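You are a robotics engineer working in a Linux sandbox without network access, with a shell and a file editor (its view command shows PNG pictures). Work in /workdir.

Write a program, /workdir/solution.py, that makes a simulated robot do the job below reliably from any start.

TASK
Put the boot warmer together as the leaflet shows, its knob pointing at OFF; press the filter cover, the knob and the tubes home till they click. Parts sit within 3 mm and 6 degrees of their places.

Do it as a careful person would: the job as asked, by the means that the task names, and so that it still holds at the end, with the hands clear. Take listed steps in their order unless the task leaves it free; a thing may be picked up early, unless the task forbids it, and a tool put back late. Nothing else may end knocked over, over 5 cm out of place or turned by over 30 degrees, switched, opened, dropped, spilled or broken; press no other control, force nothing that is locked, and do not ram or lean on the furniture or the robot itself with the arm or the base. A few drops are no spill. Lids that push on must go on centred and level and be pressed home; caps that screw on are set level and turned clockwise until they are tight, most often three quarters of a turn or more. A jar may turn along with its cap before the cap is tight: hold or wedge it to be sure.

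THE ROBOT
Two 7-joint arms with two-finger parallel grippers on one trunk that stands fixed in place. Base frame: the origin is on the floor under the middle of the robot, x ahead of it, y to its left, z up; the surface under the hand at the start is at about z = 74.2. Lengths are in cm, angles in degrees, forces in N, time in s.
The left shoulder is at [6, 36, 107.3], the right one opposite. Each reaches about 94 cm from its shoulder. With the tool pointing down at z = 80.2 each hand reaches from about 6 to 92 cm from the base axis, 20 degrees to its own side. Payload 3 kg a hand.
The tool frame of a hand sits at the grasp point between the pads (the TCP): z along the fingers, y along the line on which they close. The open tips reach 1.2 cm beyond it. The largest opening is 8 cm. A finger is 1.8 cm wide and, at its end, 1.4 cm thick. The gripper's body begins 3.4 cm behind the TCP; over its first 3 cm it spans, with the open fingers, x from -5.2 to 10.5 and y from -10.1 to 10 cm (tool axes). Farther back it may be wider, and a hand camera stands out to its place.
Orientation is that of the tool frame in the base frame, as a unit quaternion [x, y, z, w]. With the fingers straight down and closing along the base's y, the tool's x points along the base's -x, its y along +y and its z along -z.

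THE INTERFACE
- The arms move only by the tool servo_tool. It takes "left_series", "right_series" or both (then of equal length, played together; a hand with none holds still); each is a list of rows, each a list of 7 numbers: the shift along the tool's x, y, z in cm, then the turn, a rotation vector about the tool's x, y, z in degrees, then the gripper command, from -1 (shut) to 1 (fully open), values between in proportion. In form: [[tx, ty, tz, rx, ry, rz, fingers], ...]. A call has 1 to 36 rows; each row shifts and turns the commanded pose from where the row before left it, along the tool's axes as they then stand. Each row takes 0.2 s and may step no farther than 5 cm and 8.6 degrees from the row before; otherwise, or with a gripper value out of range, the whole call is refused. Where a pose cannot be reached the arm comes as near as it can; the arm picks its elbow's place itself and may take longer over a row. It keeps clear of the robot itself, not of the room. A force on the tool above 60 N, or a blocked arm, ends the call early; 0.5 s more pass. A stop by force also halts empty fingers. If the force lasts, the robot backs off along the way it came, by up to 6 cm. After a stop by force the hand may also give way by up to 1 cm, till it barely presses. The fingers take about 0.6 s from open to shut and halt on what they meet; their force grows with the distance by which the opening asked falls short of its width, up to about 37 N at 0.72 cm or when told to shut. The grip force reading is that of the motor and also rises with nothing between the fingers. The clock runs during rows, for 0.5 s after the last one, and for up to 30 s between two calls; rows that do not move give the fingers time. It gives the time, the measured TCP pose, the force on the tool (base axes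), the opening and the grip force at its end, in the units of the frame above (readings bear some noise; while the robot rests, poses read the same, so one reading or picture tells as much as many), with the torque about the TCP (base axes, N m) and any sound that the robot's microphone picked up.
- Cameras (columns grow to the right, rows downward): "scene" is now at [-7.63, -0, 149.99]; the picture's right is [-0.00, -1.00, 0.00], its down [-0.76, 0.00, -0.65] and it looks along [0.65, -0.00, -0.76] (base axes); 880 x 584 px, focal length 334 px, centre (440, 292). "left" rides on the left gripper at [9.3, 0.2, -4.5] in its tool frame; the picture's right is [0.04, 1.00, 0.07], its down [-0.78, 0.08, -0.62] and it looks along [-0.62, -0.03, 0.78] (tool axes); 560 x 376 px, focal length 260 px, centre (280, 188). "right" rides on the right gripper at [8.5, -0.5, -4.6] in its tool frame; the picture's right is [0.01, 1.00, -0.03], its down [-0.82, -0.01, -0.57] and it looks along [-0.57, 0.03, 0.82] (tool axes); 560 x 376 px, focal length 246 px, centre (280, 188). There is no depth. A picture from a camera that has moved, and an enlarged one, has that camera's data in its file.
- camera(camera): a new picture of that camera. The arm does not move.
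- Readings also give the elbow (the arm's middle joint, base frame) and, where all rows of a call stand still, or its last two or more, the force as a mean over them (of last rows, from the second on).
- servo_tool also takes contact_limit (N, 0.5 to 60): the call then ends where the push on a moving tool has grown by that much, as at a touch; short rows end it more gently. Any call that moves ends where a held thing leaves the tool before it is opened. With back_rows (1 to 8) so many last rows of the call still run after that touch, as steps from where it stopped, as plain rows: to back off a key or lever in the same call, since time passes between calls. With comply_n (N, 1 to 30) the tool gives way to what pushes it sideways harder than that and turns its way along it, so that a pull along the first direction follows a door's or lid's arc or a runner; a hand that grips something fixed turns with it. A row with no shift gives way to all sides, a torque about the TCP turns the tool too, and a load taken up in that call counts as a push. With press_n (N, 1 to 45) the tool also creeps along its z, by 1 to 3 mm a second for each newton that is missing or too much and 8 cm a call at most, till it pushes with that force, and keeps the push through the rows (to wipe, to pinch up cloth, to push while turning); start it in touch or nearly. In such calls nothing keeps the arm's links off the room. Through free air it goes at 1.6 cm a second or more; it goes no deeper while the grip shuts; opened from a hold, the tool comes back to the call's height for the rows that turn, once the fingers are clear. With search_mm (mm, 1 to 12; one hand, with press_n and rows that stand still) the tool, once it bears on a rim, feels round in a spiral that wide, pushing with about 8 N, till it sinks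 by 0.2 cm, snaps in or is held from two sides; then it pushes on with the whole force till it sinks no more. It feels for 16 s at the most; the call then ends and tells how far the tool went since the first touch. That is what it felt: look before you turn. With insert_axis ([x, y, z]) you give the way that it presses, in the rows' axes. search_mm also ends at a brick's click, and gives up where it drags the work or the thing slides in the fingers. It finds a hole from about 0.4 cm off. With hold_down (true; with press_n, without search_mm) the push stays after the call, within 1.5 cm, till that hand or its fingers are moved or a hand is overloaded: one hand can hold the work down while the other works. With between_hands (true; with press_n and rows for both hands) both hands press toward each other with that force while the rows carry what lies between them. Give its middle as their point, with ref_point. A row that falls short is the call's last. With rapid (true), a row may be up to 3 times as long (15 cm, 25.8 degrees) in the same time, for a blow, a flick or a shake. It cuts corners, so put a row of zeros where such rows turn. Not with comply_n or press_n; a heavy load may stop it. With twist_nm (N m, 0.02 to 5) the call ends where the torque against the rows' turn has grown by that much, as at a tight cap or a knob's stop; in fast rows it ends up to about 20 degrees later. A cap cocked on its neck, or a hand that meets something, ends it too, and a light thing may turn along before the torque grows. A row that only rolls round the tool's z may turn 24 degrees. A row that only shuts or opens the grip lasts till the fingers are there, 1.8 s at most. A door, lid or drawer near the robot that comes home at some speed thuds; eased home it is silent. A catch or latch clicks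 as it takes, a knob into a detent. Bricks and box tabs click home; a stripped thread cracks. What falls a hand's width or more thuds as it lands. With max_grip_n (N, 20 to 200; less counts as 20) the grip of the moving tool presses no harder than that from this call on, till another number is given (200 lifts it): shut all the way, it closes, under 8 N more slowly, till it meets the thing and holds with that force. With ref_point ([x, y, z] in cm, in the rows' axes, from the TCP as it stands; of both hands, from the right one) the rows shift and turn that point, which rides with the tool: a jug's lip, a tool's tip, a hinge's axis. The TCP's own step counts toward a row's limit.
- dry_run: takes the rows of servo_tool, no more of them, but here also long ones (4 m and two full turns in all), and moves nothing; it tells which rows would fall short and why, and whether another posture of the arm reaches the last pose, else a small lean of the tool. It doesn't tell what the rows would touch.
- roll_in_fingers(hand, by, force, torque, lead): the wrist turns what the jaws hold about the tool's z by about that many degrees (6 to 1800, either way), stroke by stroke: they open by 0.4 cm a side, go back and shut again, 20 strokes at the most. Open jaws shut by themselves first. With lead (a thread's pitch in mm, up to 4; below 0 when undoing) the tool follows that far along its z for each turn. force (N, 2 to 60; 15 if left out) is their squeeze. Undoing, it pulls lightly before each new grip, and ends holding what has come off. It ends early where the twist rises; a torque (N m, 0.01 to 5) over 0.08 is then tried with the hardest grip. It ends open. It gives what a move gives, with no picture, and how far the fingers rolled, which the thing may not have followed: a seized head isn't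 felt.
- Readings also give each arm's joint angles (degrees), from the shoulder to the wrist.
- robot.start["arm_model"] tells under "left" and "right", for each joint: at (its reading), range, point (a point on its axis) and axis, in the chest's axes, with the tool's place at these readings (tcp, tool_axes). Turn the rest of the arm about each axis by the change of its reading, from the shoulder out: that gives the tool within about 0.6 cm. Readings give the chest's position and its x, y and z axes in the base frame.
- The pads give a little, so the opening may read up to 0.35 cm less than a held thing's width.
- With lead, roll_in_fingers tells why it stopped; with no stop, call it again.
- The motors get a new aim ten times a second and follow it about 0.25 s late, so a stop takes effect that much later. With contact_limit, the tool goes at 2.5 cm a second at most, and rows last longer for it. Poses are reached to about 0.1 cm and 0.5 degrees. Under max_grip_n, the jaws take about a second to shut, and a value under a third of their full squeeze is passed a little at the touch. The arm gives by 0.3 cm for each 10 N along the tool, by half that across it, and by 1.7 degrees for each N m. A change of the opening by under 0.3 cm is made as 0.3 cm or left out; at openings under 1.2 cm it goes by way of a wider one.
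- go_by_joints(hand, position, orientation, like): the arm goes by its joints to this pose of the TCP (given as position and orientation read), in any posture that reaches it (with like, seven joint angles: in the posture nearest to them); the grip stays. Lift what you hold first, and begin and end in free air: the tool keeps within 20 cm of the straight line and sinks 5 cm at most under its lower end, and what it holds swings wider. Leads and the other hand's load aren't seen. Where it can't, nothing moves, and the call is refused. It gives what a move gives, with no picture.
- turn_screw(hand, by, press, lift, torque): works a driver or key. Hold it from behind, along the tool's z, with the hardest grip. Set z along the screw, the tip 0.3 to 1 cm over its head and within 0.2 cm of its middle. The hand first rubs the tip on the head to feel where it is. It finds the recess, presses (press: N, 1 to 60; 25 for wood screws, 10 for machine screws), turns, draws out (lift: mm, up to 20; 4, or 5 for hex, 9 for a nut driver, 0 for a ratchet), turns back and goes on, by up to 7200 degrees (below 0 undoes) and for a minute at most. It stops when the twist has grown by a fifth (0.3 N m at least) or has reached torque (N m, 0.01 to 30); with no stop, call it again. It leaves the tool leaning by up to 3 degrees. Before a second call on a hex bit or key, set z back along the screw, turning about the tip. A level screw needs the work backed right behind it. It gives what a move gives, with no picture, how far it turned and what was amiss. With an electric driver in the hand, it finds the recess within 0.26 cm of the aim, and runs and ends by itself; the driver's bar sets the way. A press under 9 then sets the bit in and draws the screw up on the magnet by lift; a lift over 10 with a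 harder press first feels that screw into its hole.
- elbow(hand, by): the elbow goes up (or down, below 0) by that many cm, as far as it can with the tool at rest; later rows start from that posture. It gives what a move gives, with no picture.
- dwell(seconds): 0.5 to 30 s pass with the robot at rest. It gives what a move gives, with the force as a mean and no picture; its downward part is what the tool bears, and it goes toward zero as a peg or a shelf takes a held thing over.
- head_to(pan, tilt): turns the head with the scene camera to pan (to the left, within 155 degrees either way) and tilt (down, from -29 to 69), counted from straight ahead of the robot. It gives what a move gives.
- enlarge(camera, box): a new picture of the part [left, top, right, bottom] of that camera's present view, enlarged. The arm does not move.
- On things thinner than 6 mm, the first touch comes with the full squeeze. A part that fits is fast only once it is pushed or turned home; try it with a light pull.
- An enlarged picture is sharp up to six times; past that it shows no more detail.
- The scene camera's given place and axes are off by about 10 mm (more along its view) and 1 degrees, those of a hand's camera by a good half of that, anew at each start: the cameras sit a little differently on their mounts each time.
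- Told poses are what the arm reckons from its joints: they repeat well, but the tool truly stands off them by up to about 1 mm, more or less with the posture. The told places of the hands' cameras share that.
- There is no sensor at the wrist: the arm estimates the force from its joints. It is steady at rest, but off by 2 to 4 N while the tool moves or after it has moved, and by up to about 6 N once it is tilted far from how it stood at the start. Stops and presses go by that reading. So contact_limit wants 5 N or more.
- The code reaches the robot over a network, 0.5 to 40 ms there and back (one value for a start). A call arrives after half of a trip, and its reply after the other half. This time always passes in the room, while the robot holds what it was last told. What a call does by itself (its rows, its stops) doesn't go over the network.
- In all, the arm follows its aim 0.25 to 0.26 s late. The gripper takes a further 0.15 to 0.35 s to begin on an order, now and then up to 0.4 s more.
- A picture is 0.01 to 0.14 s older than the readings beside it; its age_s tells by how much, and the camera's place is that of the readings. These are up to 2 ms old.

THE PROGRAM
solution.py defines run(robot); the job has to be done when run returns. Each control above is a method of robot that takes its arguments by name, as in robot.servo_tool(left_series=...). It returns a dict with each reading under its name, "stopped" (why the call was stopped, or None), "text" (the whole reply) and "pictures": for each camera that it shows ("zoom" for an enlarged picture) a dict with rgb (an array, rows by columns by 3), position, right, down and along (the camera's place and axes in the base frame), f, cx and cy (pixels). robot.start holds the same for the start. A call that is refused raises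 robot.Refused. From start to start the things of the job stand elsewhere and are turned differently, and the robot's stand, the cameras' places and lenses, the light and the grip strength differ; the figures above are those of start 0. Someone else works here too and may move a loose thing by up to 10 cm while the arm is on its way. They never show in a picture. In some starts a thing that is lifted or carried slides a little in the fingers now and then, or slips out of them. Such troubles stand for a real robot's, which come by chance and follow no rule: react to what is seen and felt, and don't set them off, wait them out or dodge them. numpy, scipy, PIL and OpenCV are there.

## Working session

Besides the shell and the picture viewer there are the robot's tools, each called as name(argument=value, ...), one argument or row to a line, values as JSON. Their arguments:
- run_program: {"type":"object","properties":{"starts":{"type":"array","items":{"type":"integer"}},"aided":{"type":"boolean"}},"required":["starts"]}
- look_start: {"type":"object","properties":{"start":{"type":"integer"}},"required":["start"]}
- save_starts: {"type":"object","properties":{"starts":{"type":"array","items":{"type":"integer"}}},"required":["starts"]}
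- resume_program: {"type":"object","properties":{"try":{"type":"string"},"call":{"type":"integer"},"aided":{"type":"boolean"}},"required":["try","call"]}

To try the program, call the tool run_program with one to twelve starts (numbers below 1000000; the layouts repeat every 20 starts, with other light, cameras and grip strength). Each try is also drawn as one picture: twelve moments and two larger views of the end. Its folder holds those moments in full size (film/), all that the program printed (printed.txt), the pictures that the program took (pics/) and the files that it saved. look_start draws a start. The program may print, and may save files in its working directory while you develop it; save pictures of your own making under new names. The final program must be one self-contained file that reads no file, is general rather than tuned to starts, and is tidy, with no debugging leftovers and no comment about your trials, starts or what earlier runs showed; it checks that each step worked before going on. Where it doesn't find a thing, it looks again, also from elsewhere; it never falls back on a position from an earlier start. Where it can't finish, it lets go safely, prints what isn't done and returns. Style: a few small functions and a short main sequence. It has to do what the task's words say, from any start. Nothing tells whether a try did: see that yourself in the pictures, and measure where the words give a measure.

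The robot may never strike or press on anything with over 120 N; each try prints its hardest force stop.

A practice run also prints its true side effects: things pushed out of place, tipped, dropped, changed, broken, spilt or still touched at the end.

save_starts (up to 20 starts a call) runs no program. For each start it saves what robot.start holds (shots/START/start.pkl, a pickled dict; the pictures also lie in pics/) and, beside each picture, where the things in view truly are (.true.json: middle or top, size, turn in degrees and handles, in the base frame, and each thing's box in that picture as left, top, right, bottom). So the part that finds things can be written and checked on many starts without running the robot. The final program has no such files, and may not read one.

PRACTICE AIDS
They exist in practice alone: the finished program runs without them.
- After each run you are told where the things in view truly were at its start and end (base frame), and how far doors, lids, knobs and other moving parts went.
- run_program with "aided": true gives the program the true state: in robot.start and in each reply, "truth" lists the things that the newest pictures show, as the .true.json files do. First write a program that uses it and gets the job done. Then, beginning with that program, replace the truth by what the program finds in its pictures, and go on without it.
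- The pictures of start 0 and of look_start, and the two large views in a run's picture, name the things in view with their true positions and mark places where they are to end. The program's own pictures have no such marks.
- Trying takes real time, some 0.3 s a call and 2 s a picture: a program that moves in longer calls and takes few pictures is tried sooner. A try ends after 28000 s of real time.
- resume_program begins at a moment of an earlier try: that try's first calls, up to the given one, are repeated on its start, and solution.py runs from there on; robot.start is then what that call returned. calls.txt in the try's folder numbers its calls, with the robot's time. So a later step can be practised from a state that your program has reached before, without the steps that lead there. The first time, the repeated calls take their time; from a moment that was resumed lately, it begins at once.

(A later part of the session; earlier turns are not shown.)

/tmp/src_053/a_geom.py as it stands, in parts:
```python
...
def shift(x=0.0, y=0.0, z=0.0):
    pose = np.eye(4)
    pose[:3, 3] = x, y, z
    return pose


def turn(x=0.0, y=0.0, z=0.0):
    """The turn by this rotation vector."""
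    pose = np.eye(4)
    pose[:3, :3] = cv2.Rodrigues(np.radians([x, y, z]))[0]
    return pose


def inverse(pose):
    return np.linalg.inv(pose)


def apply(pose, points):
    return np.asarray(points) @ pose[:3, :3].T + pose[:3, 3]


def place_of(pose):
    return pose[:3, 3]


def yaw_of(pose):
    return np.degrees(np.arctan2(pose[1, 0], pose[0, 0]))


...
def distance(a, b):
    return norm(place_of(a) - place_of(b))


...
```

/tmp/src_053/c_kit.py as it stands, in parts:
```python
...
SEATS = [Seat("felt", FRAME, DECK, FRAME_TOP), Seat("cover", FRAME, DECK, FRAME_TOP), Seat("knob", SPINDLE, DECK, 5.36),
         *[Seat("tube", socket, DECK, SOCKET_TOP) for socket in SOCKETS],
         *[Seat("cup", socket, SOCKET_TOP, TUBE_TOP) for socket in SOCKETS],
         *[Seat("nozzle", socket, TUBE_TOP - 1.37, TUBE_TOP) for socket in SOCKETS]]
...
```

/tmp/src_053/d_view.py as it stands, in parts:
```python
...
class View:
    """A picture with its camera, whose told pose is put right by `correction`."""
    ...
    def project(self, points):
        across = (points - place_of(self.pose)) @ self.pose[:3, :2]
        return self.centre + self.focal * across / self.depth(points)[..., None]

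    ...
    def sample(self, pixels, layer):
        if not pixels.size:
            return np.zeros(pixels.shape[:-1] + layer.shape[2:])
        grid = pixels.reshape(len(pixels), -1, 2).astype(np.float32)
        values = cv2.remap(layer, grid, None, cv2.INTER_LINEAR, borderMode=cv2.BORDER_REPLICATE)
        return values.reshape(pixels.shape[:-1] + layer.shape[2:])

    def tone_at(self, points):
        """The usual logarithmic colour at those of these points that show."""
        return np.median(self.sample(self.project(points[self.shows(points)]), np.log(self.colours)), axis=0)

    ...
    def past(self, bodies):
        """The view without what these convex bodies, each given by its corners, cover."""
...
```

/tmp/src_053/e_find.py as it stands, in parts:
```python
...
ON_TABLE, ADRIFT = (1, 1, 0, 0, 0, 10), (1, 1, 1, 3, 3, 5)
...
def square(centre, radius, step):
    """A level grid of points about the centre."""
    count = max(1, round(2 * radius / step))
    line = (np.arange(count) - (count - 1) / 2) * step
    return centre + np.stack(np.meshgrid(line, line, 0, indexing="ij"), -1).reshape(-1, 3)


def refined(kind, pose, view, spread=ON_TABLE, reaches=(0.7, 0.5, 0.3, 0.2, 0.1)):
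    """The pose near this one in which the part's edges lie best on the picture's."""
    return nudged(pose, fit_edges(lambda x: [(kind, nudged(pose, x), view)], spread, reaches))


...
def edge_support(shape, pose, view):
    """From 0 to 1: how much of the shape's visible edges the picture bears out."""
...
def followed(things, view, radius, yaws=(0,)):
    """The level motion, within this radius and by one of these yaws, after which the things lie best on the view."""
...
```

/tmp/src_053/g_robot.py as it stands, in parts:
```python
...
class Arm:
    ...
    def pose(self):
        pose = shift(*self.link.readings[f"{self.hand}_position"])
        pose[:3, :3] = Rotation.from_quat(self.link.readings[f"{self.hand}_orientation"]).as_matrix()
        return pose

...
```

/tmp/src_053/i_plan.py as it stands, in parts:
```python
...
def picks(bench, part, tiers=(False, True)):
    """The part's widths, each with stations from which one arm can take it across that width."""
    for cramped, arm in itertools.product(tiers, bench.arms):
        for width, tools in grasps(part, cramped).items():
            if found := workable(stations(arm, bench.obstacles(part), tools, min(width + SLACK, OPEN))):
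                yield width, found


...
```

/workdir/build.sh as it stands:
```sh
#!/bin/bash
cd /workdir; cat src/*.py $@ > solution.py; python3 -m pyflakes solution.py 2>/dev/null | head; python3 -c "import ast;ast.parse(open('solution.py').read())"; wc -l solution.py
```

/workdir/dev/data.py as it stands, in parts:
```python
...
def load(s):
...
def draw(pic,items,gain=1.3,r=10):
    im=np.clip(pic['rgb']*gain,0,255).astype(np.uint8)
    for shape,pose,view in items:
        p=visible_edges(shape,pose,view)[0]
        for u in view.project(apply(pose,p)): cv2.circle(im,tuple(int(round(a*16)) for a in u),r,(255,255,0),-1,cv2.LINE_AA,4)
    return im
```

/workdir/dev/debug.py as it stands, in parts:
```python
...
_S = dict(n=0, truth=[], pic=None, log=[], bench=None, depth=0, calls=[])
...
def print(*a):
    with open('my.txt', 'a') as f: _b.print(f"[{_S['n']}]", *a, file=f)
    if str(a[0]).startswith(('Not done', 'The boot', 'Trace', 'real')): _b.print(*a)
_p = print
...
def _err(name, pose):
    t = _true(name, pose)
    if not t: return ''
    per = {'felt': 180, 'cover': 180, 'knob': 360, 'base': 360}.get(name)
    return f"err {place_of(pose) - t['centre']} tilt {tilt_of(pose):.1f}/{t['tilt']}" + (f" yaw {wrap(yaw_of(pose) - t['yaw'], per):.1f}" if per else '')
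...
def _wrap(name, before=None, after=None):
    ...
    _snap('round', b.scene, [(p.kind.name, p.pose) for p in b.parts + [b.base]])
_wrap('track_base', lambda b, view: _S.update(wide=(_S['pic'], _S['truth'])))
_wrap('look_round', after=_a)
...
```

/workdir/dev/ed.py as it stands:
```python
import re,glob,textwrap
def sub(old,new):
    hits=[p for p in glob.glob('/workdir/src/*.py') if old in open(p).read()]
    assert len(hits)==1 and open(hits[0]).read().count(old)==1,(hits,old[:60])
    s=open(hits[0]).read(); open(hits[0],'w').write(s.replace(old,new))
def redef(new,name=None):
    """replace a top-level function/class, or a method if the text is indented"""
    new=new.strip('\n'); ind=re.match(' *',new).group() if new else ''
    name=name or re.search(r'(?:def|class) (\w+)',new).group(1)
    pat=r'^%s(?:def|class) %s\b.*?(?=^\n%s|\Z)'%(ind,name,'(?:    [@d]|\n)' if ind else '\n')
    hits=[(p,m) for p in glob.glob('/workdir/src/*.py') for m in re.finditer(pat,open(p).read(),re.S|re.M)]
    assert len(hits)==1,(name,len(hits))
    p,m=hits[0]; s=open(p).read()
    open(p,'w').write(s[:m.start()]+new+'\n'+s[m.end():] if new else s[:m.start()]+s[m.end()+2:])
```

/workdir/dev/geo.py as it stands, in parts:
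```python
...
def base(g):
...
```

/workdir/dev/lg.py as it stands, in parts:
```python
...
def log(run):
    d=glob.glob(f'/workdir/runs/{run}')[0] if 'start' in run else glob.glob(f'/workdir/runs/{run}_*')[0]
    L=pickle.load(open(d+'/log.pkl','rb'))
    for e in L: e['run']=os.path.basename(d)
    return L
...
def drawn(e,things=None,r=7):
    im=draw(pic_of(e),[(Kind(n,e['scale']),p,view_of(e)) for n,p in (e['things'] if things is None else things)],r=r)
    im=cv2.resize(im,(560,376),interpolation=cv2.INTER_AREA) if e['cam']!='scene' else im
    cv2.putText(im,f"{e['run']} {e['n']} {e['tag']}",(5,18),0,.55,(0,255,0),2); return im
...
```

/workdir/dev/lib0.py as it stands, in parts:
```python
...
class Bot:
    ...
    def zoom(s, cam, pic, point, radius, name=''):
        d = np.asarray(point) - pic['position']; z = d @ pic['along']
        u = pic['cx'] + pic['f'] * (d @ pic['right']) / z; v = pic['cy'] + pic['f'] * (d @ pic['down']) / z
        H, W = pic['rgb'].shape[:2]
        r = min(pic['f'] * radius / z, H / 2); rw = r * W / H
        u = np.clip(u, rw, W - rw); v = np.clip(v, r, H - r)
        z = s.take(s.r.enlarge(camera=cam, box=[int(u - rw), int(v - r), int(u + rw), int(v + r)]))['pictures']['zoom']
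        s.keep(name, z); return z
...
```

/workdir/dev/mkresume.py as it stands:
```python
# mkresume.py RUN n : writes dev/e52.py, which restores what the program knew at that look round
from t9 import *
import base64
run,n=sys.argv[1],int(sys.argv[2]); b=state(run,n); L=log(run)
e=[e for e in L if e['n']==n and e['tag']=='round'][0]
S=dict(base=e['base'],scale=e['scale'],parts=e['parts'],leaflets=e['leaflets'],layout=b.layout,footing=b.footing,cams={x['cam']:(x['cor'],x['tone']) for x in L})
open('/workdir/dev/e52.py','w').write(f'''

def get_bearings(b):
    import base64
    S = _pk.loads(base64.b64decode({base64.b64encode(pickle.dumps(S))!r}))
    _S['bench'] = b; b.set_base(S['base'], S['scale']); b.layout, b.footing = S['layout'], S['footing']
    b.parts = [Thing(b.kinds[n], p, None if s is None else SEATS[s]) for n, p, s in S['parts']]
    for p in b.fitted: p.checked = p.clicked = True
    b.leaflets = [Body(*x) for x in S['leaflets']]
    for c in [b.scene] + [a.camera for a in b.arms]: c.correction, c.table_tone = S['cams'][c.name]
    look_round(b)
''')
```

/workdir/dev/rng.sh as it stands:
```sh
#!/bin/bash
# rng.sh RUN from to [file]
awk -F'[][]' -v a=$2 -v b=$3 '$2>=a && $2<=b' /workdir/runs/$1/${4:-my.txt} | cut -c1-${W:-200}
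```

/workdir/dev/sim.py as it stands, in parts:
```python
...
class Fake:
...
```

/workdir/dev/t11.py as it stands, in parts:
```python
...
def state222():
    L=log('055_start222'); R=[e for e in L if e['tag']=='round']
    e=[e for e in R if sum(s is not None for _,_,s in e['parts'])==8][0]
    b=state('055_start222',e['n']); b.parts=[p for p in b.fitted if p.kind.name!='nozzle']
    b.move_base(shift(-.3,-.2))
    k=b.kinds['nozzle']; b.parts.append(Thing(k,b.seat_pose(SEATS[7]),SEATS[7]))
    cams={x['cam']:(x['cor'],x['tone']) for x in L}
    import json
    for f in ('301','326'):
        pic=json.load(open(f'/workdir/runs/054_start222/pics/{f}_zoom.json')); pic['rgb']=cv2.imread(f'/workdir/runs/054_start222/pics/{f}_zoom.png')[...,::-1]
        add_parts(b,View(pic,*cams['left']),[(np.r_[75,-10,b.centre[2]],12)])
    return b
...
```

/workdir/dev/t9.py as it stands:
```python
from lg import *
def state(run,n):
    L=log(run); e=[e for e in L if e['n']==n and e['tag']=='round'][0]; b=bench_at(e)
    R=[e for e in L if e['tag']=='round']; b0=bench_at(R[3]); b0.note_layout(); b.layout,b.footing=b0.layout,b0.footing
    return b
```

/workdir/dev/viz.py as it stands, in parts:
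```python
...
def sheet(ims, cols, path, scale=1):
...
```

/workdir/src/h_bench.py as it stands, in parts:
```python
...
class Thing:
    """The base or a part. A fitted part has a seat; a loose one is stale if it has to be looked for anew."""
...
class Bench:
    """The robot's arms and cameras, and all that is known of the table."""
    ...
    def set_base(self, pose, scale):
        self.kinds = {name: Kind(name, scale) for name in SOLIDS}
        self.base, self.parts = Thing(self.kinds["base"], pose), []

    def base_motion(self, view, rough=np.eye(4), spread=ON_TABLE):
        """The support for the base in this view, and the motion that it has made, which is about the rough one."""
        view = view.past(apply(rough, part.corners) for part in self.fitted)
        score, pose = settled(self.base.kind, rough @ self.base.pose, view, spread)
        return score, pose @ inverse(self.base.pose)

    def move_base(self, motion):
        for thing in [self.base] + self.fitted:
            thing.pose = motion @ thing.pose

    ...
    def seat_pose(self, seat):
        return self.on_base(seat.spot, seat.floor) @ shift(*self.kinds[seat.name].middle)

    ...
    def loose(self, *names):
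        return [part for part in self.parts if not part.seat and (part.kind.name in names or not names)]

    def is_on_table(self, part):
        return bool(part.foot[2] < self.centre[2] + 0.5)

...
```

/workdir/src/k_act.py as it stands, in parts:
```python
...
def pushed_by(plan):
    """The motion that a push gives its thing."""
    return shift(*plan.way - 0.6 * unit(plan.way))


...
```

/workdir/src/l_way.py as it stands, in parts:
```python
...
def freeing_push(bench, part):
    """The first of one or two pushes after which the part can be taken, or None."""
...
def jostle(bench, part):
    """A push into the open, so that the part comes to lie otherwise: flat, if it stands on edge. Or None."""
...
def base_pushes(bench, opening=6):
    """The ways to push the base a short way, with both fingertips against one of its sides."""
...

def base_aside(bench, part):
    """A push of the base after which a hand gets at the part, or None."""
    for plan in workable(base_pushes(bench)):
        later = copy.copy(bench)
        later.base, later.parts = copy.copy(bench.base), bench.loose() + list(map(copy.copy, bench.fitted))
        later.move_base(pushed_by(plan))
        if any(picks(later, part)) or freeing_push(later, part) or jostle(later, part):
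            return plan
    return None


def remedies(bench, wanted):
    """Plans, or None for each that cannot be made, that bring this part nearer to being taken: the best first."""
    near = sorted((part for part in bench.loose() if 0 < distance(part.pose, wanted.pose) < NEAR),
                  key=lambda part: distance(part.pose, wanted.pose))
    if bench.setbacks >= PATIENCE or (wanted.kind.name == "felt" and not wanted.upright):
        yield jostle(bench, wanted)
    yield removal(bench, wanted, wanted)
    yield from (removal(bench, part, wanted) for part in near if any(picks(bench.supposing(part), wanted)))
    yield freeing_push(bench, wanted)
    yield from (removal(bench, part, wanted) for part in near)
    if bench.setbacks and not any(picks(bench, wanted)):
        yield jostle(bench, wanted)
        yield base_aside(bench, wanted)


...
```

```bash
cd /workdir/dev && python3 - <<'EOF'
from t11 import *
import base64
b=state222(); L=log('055_start222')
S=dict(base=b.base.pose,scale=b.base.kind.scale,parts=[(p.kind.name,p.pose,SEATS.index(p.seat)) for p in b.fitted],leaflets=[tuple(x) for x in b.leaflets],layout=b.layout,footing=b.footing,cams={x['cam']:(x['cor'],x['tone']) for x in L})
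s=open('mkresume.py').read(); exec(s[s.index("open('/workdir/dev/e52.py'"):])
d='/workdir/runs/054_start222'
pics=[f[-12:-9] for f in sorted(glob.glob(d+'/pics/*zoom.png'))]; calls=[l.split()[0] for l in open(d+'/calls.txt') if 'enlarge' in l]
print([(p,c) for p,c in zip(pics,calls) if 270<int(p)<325])
EOF
cd .. && ./build.sh dev/debug.py dev/e52.py
```

```text
[('271', '231'), ('278', '238'), ('279', '239'), ('280', '240'), ('284', '243'), ('292', '251'), ('293', '252'), ('294', '253'), ('295', '254'), ('298', '257'), ('301', '259'), ('306', '264'), ('312', '270'), ('319', '276'), ('320', '277'), ('321', '278'), ('324', '281')]
2214 solution.py
```

resume_program(
  try="054_start222",
  call=278,
  aided=true,
)

```text
start 222: the program ran to its end; ended at 1449 s after 248 calls; force stops 0; side effects: none; picture: runs/056_start222/film.png
truly, at the start (base frame, cm): boot warmer base middle [62.0, -18.8, 78.1], turned -109.0 degrees; felt filter middle [54.0, 6.2, 75.3], turned -147.0 degrees; drip cup middle [56.2, -41.7, 75.3], turned 75.0 degrees; nozzle middle [65.3, 10.6, 78.0], turned -53.0 degrees; drip cup middle [74.6, -24.0, 75.3], turned -8.0 degrees; nozzle middle [45.4, -9.4, 78.0], turned 17.0 degrees; filter cover middle [43.3, -18.0, 75.6], turned -92.0 degrees; timer knob middle [73.0, -36.9, 75.3], turned 93.0 degrees; air tube middle [76.5, 3.6, 76.2], turned -8.0 degrees; air tube middle [45.5, -39.5, 76.2], turned 124.0 degrees; worn sole brush middle [63.7, 23.3, 76.6], turned -93.0 degrees
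truly, at the end (base frame, cm): boot warmer base middle [59.7, -24.9, 78.1], turned -108.0 degrees; felt filter middle [57.6, -19.6, 80.4], turned -108.0 degrees; drip cup middle [61.2, -31.7, 82.6], turned 87.0 degrees; nozzle middle [75.4, -15.4, 76.4], turned -150.0 degrees; drip cup middle [64.9, -20.2, 82.6], turned 12.0 degrees; nozzle middle [64.9, -20.3, 96.3], turned -5.0 degrees; filter cover middle [57.6, -19.6, 80.7], turned -108.0 degrees; timer knob middle [54.5, -28.4, 80.5], turned -107.0 degrees; air tube middle [61.2, -31.8, 87.0], turned 28.0 degrees; air tube middle [65.0, -20.3, 87.0], turned -69.0 degrees; thumb nut middle [50.2, 44.4, 78.0], turned -95.0 degrees; boot scraper middle [60.3, 43.4, 79.4], turned -95.0 degrees
truly, parts that move: light switch rocker turns from -7 (shut) to 7 (open) degrees: 7 at the start, 7 to 7 on the way, 7 at the end
Not done: a nozzle is not fitted.
real 557 s, cpu 139
```

```bash
cd /workdir && W=170 dev/rng.sh 056_start222 0 130; ./build.sh >/dev/null; cd dev; python3 - <<'EOF'
from lg import *
L=log('056_start222'); ims=[drawn(e) for e in L if e['tag']=='close'][:6]; sheet(ims,3,'/tmp/v.png')
EOF
```

```text
[6]  sighted nozzle scene s0.19 shown 1.00 off [0.   0.01 1.37] [-0.1 -0.2 -0.1] err [ -3.76 -11.56   1.46] tilt 0.3/0
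[6] look_round missing ['nozzle'] bad [] clutter 8
[9] above ['nozzle']
[11] above []
[13] above ['nozzle']
[15] above []
[15] Setback: no way was found to take the nozzle.
[19] PUSH base [-0.95 -2.85  0.  ]
[33] above []
[33] Setback: no way was found to take the nozzle.
[38]  sighted nozzle scene s0.15 shown 1.00 off [0.   0.08 1.39] [ 0.  -1.   0.3] err [ -3.7  -11.57   1.47] tilt 1.0/0
[38] PUSH nozzle [ 2.07  2.17 -0.  ]
[41]  close s0.94 moved [ 0.03 -0.03  0.  ] err [ 0.   -0.06  0.21] tilt 90.0/93
[51]  sighted nozzle scene s0.14 shown 1.00 off [0.   0.08 1.35] [ 1.2 -0.9  0.4] err [ -3.7  -11.57   1.44] tilt 1.5/0
[51] look_round missing ['nozzle'] bad [] clutter 8
[55] above ['nozzle']
[57] above []
[59] above ['nozzle']
[61] above []
[61] Setback: no way was found to take the nozzle.
[65] PUSH nozzle [-2.33 -1.88  0.  ]
[68]  close s0.93 moved [0.02 0.01 0.  ] err [-0.03 -0.05  0.21] tilt 90.0/93
[77]  sighted nozzle scene s0.14 shown 1.00 off [0.   0.09 1.4 ] [-0.2 -1.   0.5] err [ -3.71 -11.56   1.49] tilt 1.0/0
[77] look_round missing ['nozzle'] bad [] clutter 8
[80] above ['nozzle']
[82] above []
[84] above ['nozzle']
[86] above []
[86] Setback: no way was found to take the nozzle.
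[91] PUSH base [-0.94 -2.85  0.  ]
[107] above []
[107] Setback: no way was found to take the nozzle.
[113]  sighted nozzle scene s0.17 shown 1.00 off [0.   0.14 1.44] [-1.6 -2.  -0.5] err [ -3.65 -11.48   1.53] tilt 2.5/0
[113] PUSH nozzle [-2.39 -1.82  0.  ]
[117]  close s0.91 moved [0.02 0.01 0.  ] err [-0.05 -0.08  0.21] tilt 90.0/93
[127]  sighted nozzle scene s0.18 shown 1.00 off [0.   0.07 1.11] [-1.1 -3.1  0.1] err [ -3.65 -11.55   1.2 ] tilt 3.3/0
```

View /tmp/v.png

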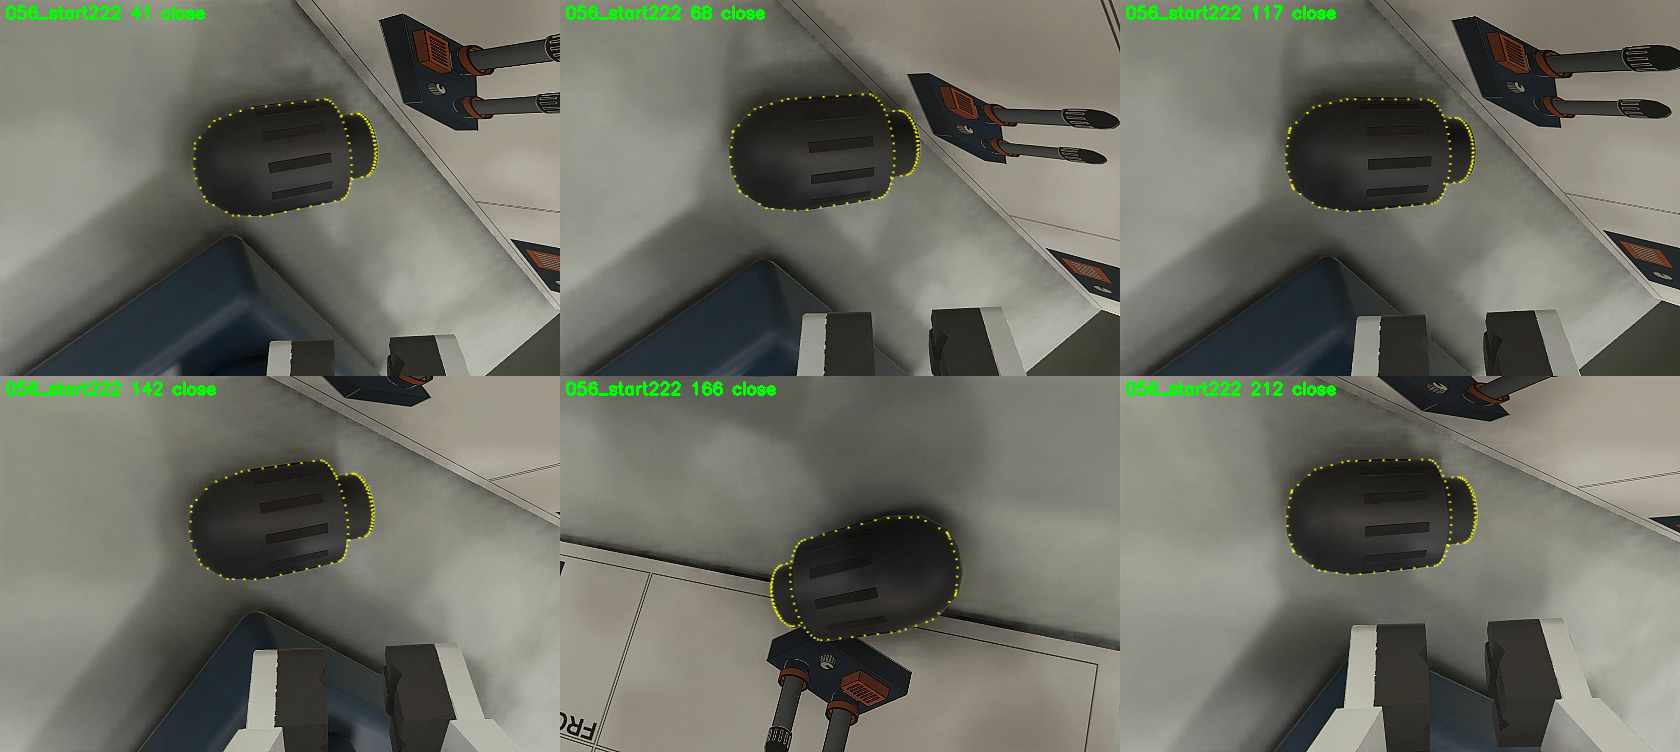

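```bash
cd /workdir/dev && python3 - <<'EOF'
from ed import *
redef('''
def base_asides(bench, part):
    """The pushes of the base, each with the bench as it would be then: first those that leave the part most room."""
    found = []
    for plan in base_pushes(bench) if bench.is_on_table(part) else []:
        later = copy.copy(bench)
        later.base, later.parts = copy.copy(bench.base), bench.loose() + list(map(copy.copy, bench.fitted))
        later.move_base(pushed_by(plan))
        found.append((plan, later))
    return sorted(found, key=lambda pair: pair[0].cost - distance(pair[1].base.pose, part.pose))
''','base_aside')
sub('''        yield jostle(bench, wanted)
        yield base_aside(bench, wanted)
''','''        asides = base_asides(bench, wanted)
        yield from (plan for plan, later in asides if any(picks(later, wanted)))
        yield jostle(bench, wanted)
        yield from (plan for plan, later in asides if freeing_push(later, wanted) or jostle(later, wanted))
''')
EOF
cd .. && ./build.sh dev/debug.py dev/e52.py; W=150 dev/rng.sh 056_start222 19 28 mycalls.txt
```

```text
2216 solution.py
[19] t=None enlarge scene
[20] t=795.0 servo_tool l {}  [] pos [68.23, 2.02, 91.93] F [-1.3, -1.3, 1.9] w 6.05
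[21] t=796.8 servo_tool l {}  [] pos [65.7, -7.14, 84.89] F [-0.3, -0.9, 0.5] w 6.05
[22] t=801.7 servo_tool l {'contact_limit': 6}  [] pos [65.61, -7.21, 78.54] F [-0.5, 0.2, 1.6] w 6.05
[23] t=804.4 servo_tool l {'contact_limit': 20}  [] pos [65.02, -9.62, 78.49] F [1.2, 7.1, 1.2] w 6.05
[24] t=806.0 servo_tool l {}  [] pos [64.85, -9.94, 85.0] F [-1.1, -2.3, 0.9] w 6.05
[25] t=806.7 servo_tool l {}  [] pos [65.03, -9.63, 85.04] F [-1.1, -2.7, 3.0] w 6.05
[26] t=814.5 servo_tool l {}  [] pos [44.93, 48.58, 114.23] F [0.8, -0.2, -0.7] w 6.05
[27] t=816.4 servo_tool l {}  [] pos [35.83, 51.89, 114.21] F [-0.2, 0.0, 0.7] w 6.05
[28] t=None enlarge scene
```

resume_program(
  try="054_start222",
  call=278,
  aided=true,
)

```text
start 222: the program ran to its end; ended at 865 s after 54 calls; force stops 0; side effects: none; picture: runs/057_start222/film.png
truly, at the start (base frame, cm): boot warmer base middle [62.0, -18.8, 78.1], turned -109.0 degrees; felt filter middle [54.0, 6.2, 75.3], turned -147.0 degrees; drip cup middle [56.2, -41.7, 75.3], turned 75.0 degrees; nozzle middle [65.3, 10.6, 78.0], turned -53.0 degrees; drip cup middle [74.6, -24.0, 75.3], turned -8.0 degrees; nozzle middle [45.4, -9.4, 78.0], turned 17.0 degrees; filter cover middle [43.3, -18.0, 75.6], turned -92.0 degrees; timer knob middle [73.0, -36.9, 75.3], turned 93.0 degrees; air tube middle [76.5, 3.6, 76.2], turned -8.0 degrees; air tube middle [45.5, -39.5, 76.2], turned 124.0 degrees; worn sole brush middle [63.7, 23.3, 76.6], turned -93.0 degrees
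truly, at the end (base frame, cm): boot warmer base middle [58.5, -28.6, 78.1], turned -108.0 degrees; felt filter middle [56.4, -23.2, 80.4], turned -108.0 degrees; drip cup middle [59.9, -35.4, 82.6], turned 88.0 degrees; nozzle middle [59.9, -35.5, 96.3], turned -163.0 degrees; drip cup middle [63.7, -23.9, 82.6], turned 12.0 degrees; nozzle middle [63.7, -23.9, 96.3], turned -5.0 degrees; filter cover middle [56.4, -23.2, 80.7], turned -108.0 degrees; timer knob middle [53.2, -32.0, 80.5], turned -108.0 degrees; air tube middle [59.9, -35.5, 87.0], turned 28.0 degrees; air tube middle [63.8, -23.9, 87.0], turned -69.0 degrees; thumb nut middle [50.2, 44.4, 78.0], turned -95.0 degrees; boot scraper middle [60.3, 43.4, 79.4], turned -95.0 degrees
truly, parts that move: light switch rocker turns from -7 (shut) to 7 (open) degrees: 7 at the start, 7 to 7 on the way, 7 at the end
The boot warmer is put together.
real 130 s, cpu 14
```

```bash
cd /workdir && ./build.sh >/dev/null; cat > dev/cs.py <<'EOF'
import glob,cv2,numpy as np,sys,json
# cs.py RUN from to [cols] : contact sheet of a try's own pictures
d='/workdir/runs/'+sys.argv[1]; a,b=int(sys.argv[2]),int(sys.argv[3]); c=int(sys.argv[4]) if len(sys.argv)>4 else 6; w=1620//c
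ims=[]
for f in sorted(glob.glob(d+'/pics/*zoom.png')):
    n=int(f[-12:-9])
    if a<=n<=b:
        im=cv2.resize(cv2.imread(f),(w,w*2//3),interpolation=cv2.INTER_AREA); cv2.putText(im,str(n),(4,16),0,.55,(0,255,0),2); ims.append(im)
while len(ims)%c: ims.append(ims[0]*0)
cv2.imwrite('/tmp/v.png',np.vstack([np.hstack(ims[i:i+c]) for i in range(0,len(ims),c)])); print(len(ims))
EOF
python3 dev/cs.py 054_start227 140 300 7
```

```text
42
```

View /tmp/v.png

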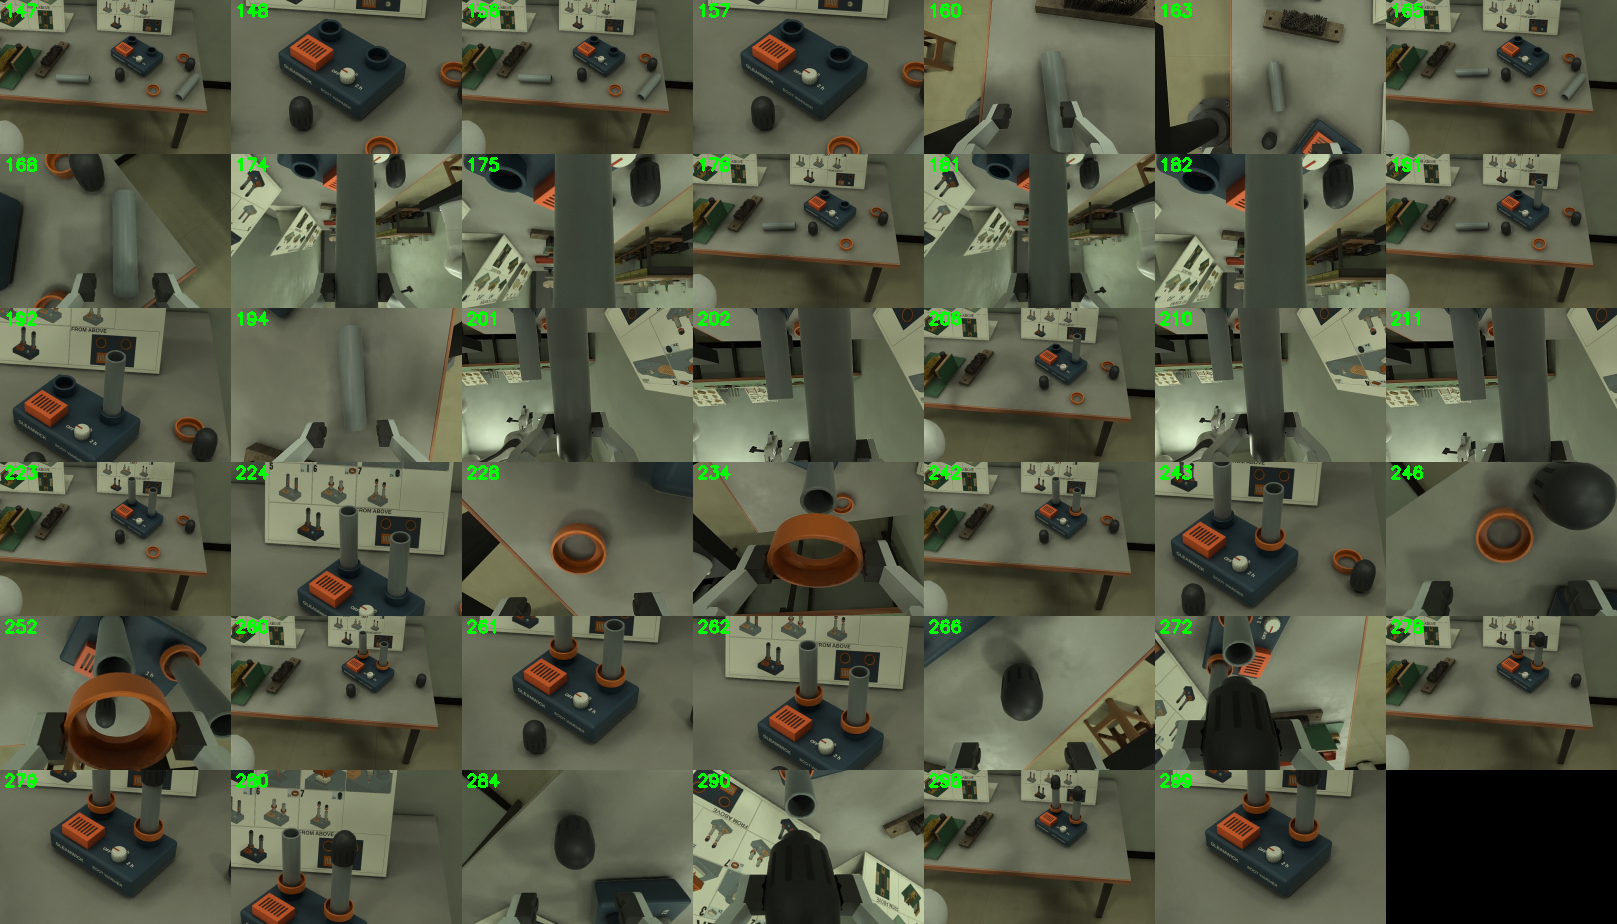

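```bash
cd /workdir/dev && cat > t13.py <<'EOF'
from lg import *
import json
def pic(run,n):
    f=glob.glob(f'/workdir/runs/{run}/pics/{n:03d}_*.png')[0]; p=json.load(open(f[:-3]+'json')); p['rgb']=np.ascontiguousarray(cv2.imread(f)[...,::-1]); return p
def setup(run,n,centre,yaw,scale):
    b=Bench(Fake(0)); pose=shift(*centre)@turn(z=yaw); b.set_base(pose,scale)
    first=sorted(glob.glob(f'/workdir/runs/{run}/pics/*zoom.png'))[0]
    tone=View(pic(run,int(first[-12:-9]))).tone_at(square(np.array([65,15,74.2]),20,1)); v=View(pic(run,n),table_tone=tone)
    seen=refined(b.base.kind,followed([b.base],v,5)@pose,v,ADRIFT)
    cor=inverse(v.pose)@pose@inverse(seen)@v.pose
    return b,lambda n:View(pic(run,n),cor,tone)
EOF
python3 - <<'EOF'
from t13 import *
b,V=setup('054_start227',157,(67.6,.8,77.8),-132,1.105)
for n,k in ((147,3),(157,3),(165,3),(191,4),(208,4),(223,5),(242,6),(260,7),(261,7),(278,8),(279,8),(298,9),(299,9)):
    try: v=V(n)
    except IndexError: continue
    b.parts=[Thing(b.kinds[s.name],b.seat_pose(s),s) for s in SEATS[:k]]
    s,m=b.base_motion(v); w=v.past(apply(m,p.corners) for p in b.fitted); q=m@b.base.pose
    rough=followed([b.base]+b.fitted,v,13,range(-40,41,5)); s2,m2=b.base_motion(v,rough)
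    print(n,round(s,2),round(edge_support(b.base.kind,q,w),2),place_of(q),round(yaw_of(q),1),'|',round(s2,2),place_of(m2@b.base.pose), np.median(v.sample(v.project(apply(q,b.base.kind.inner_points)),v.lightness)).round(2),np.median(v.sample(v.project(apply(q,b.base.kind.inner_points)),v.warmth)).round(2))
EOF
```

```text
147 0.79 0.79 [67.55  0.81 77.8 ] -131.9 | 0.79 [67.55  0.81 77.8 ] -0.61 -0.39
157 0.7 0.7 [67.52  0.77 77.8 ] -131.5 | 0.7 [67.51  0.78 77.8 ] -0.61 -0.4
165 0.79 0.79 [67.56  0.81 77.8 ] -131.9 | 0.8 [67.55  0.81 77.8 ] -0.62 -0.38
191 0.61 0.61 [67.59  0.78 77.8 ] -131.7 | 0.61 [67.59  0.77 77.8 ] -0.63 -0.38
223 0.76 0.76 [67.59  0.79 77.8 ] -131.7 | 0.77 [67.59  0.79 77.8 ] -0.65 -0.38
242 0.74 0.73 [67.59  0.78 77.8 ] -131.7 | 0.72 [67.59  0.78 77.8 ] -0.68 -0.38
260 0.78 0.79 [67.59  0.78 77.8 ] -131.8 | 0.79 [67.59  0.78 77.8 ] -0.67 -0.37
261 0.74 0.74 [67.54  0.7  77.8 ] -131.8 | 0.75 [67.54  0.7  77.8 ] -0.68 -0.38
278 0.79 0.79 [67.59  0.79 77.8 ] -131.8 | 0.79 [67.59  0.79 77.8 ] -0.68 -0.36
279 0.75 0.75 [67.54  0.7  77.8 ] -131.8 | 0.75 [67.54  0.7  77.8 ] -0.69 -0.38
298 0.78 0.78 [67.59  0.8  77.8 ] -131.8 | 0.78 [67.59  0.8  77.8 ] -0.69 -0.36
299 0.75 0.75 [67.54  0.7  77.8 ] -131.8 | 0.73 [67.49  0.74 77.8 ] -0.68 -0.37
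```

```bash
cd /workdir && ls runs/054_start227/pics/*.png | tail -32 | sed 's/.*pics\///;s/_zoom.png//' | tr '\n' ' '; tail -22 runs/054_start227/calls.txt | tr '\n' ';'; cd dev; python3 - <<'EOF'
from t13 import *
b,V=setup('054_start227',157,(67.6,.8,77.8),-132,1.105)
ims=[]
for n in (191,223,242,260,298,299):
    v=V(n); ims.append(cv2.resize(draw(pic('054_start227',n),[(b.base.kind,b.base.pose,v)],r=3),(540,360)))
    print(n,pic('054_start227',n)['f'],pic('054_start227',n)['cx'],pic('054_start227',n)['cy'])
sheet(ims,3,'/tmp/v.png')
EOF
```

```text
178 181 182 191 192 194 201 202 206 210 211 223 224 228 234 242 243 246 252 260 261 262 266 272 278 279 280 284 290 298 299 301 235 667.8 s enlarge;236 671.5 s enlarge;237 671.8 s enlarge;238 678.7 s servo_tool;239 679.5 s servo_tool;240 679.5 s enlarge;241 681.0 s servo_tool;242 683.7 s servo_tool;243 685.4 s servo_tool;244 686.9 s servo_tool;245 694.7 s servo_tool;246 694.7 s enlarge;247 696.0 s servo_tool;248 698.9 s servo_tool;249 700.2 s servo_tool;250 701.9 s servo_tool;251 709.6 s servo_tool;252 712.1 s servo_tool;253 712.8 s servo_tool;254 712.8 s enlarge;255 717.5 s enlarge;256 717.8 s enlarge;191 856.1 496.2 262.1
223 856.1 496.2 262.1
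242 856.1 496.2 262.1
260 856.1 496.2 262.1
298 856.1 496.2 262.1
299 2053.6 371.2 408.7
```

```bash
cd /workdir/runs/054_start227 && python3 - <<'EOF'
import cv2,numpy as np
a=[cv2.imread(f'pics/{n}_zoom.png') for n in (191,223,242,260,298)]
top=np.hstack([cv2.resize(x[40:300,380:700],(320,260)) for x in a])
b=[cv2.resize(cv2.imread(f'pics/{n}_zoom.png'),(400,266),interpolation=cv2.INTER_AREA) for n in (261,279,299,301)]
cv2.imwrite('/tmp/v.png',np.vstack([top,np.hstack(b)]))
EOF
cat printed.txt; ls film
```

```text
Setback: the felt does not sit well in the fingers.
Setback: the tube does not lie as it was seen.
Setback: the base is not to be seen.
Setback: the base is not to be seen.
The boot warmer is put together.
00_0s.png
01_30s.png
02_68s.png
03_102s.png
04_140s.png
05_176s.png
06_233s.png
07_292s.png
08_368s.png
09_463s.png
10_608s.png
11_718s.png
```

View /tmp/v.png

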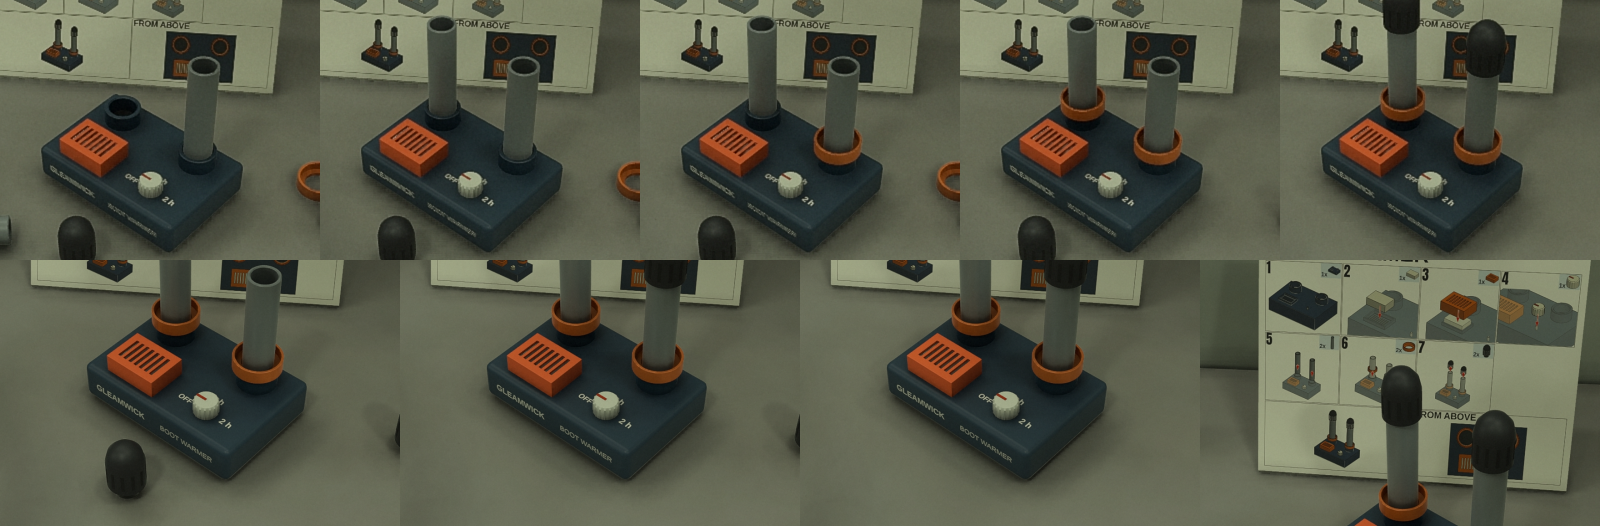

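```bash
cd /workdir && python3 - <<'EOF'
s=open('dev/debug.py').read()
s=s.replace("_wrap('track_base', lambda b, view: _S.update(wide=(_S['pic'], _S['truth'])))","_wrap('track_base', lambda b, view: _S.update(wide=(_S['pic'], _S['truth'])), lambda r, m, b, view: _p(' track', np.array(_S['scores']), _err('base', b.base.pose)))")
open('dev/debug.py','w').write(s)
EOF
./build.sh dev/debug.py
```

```text
2205 solution.py
```

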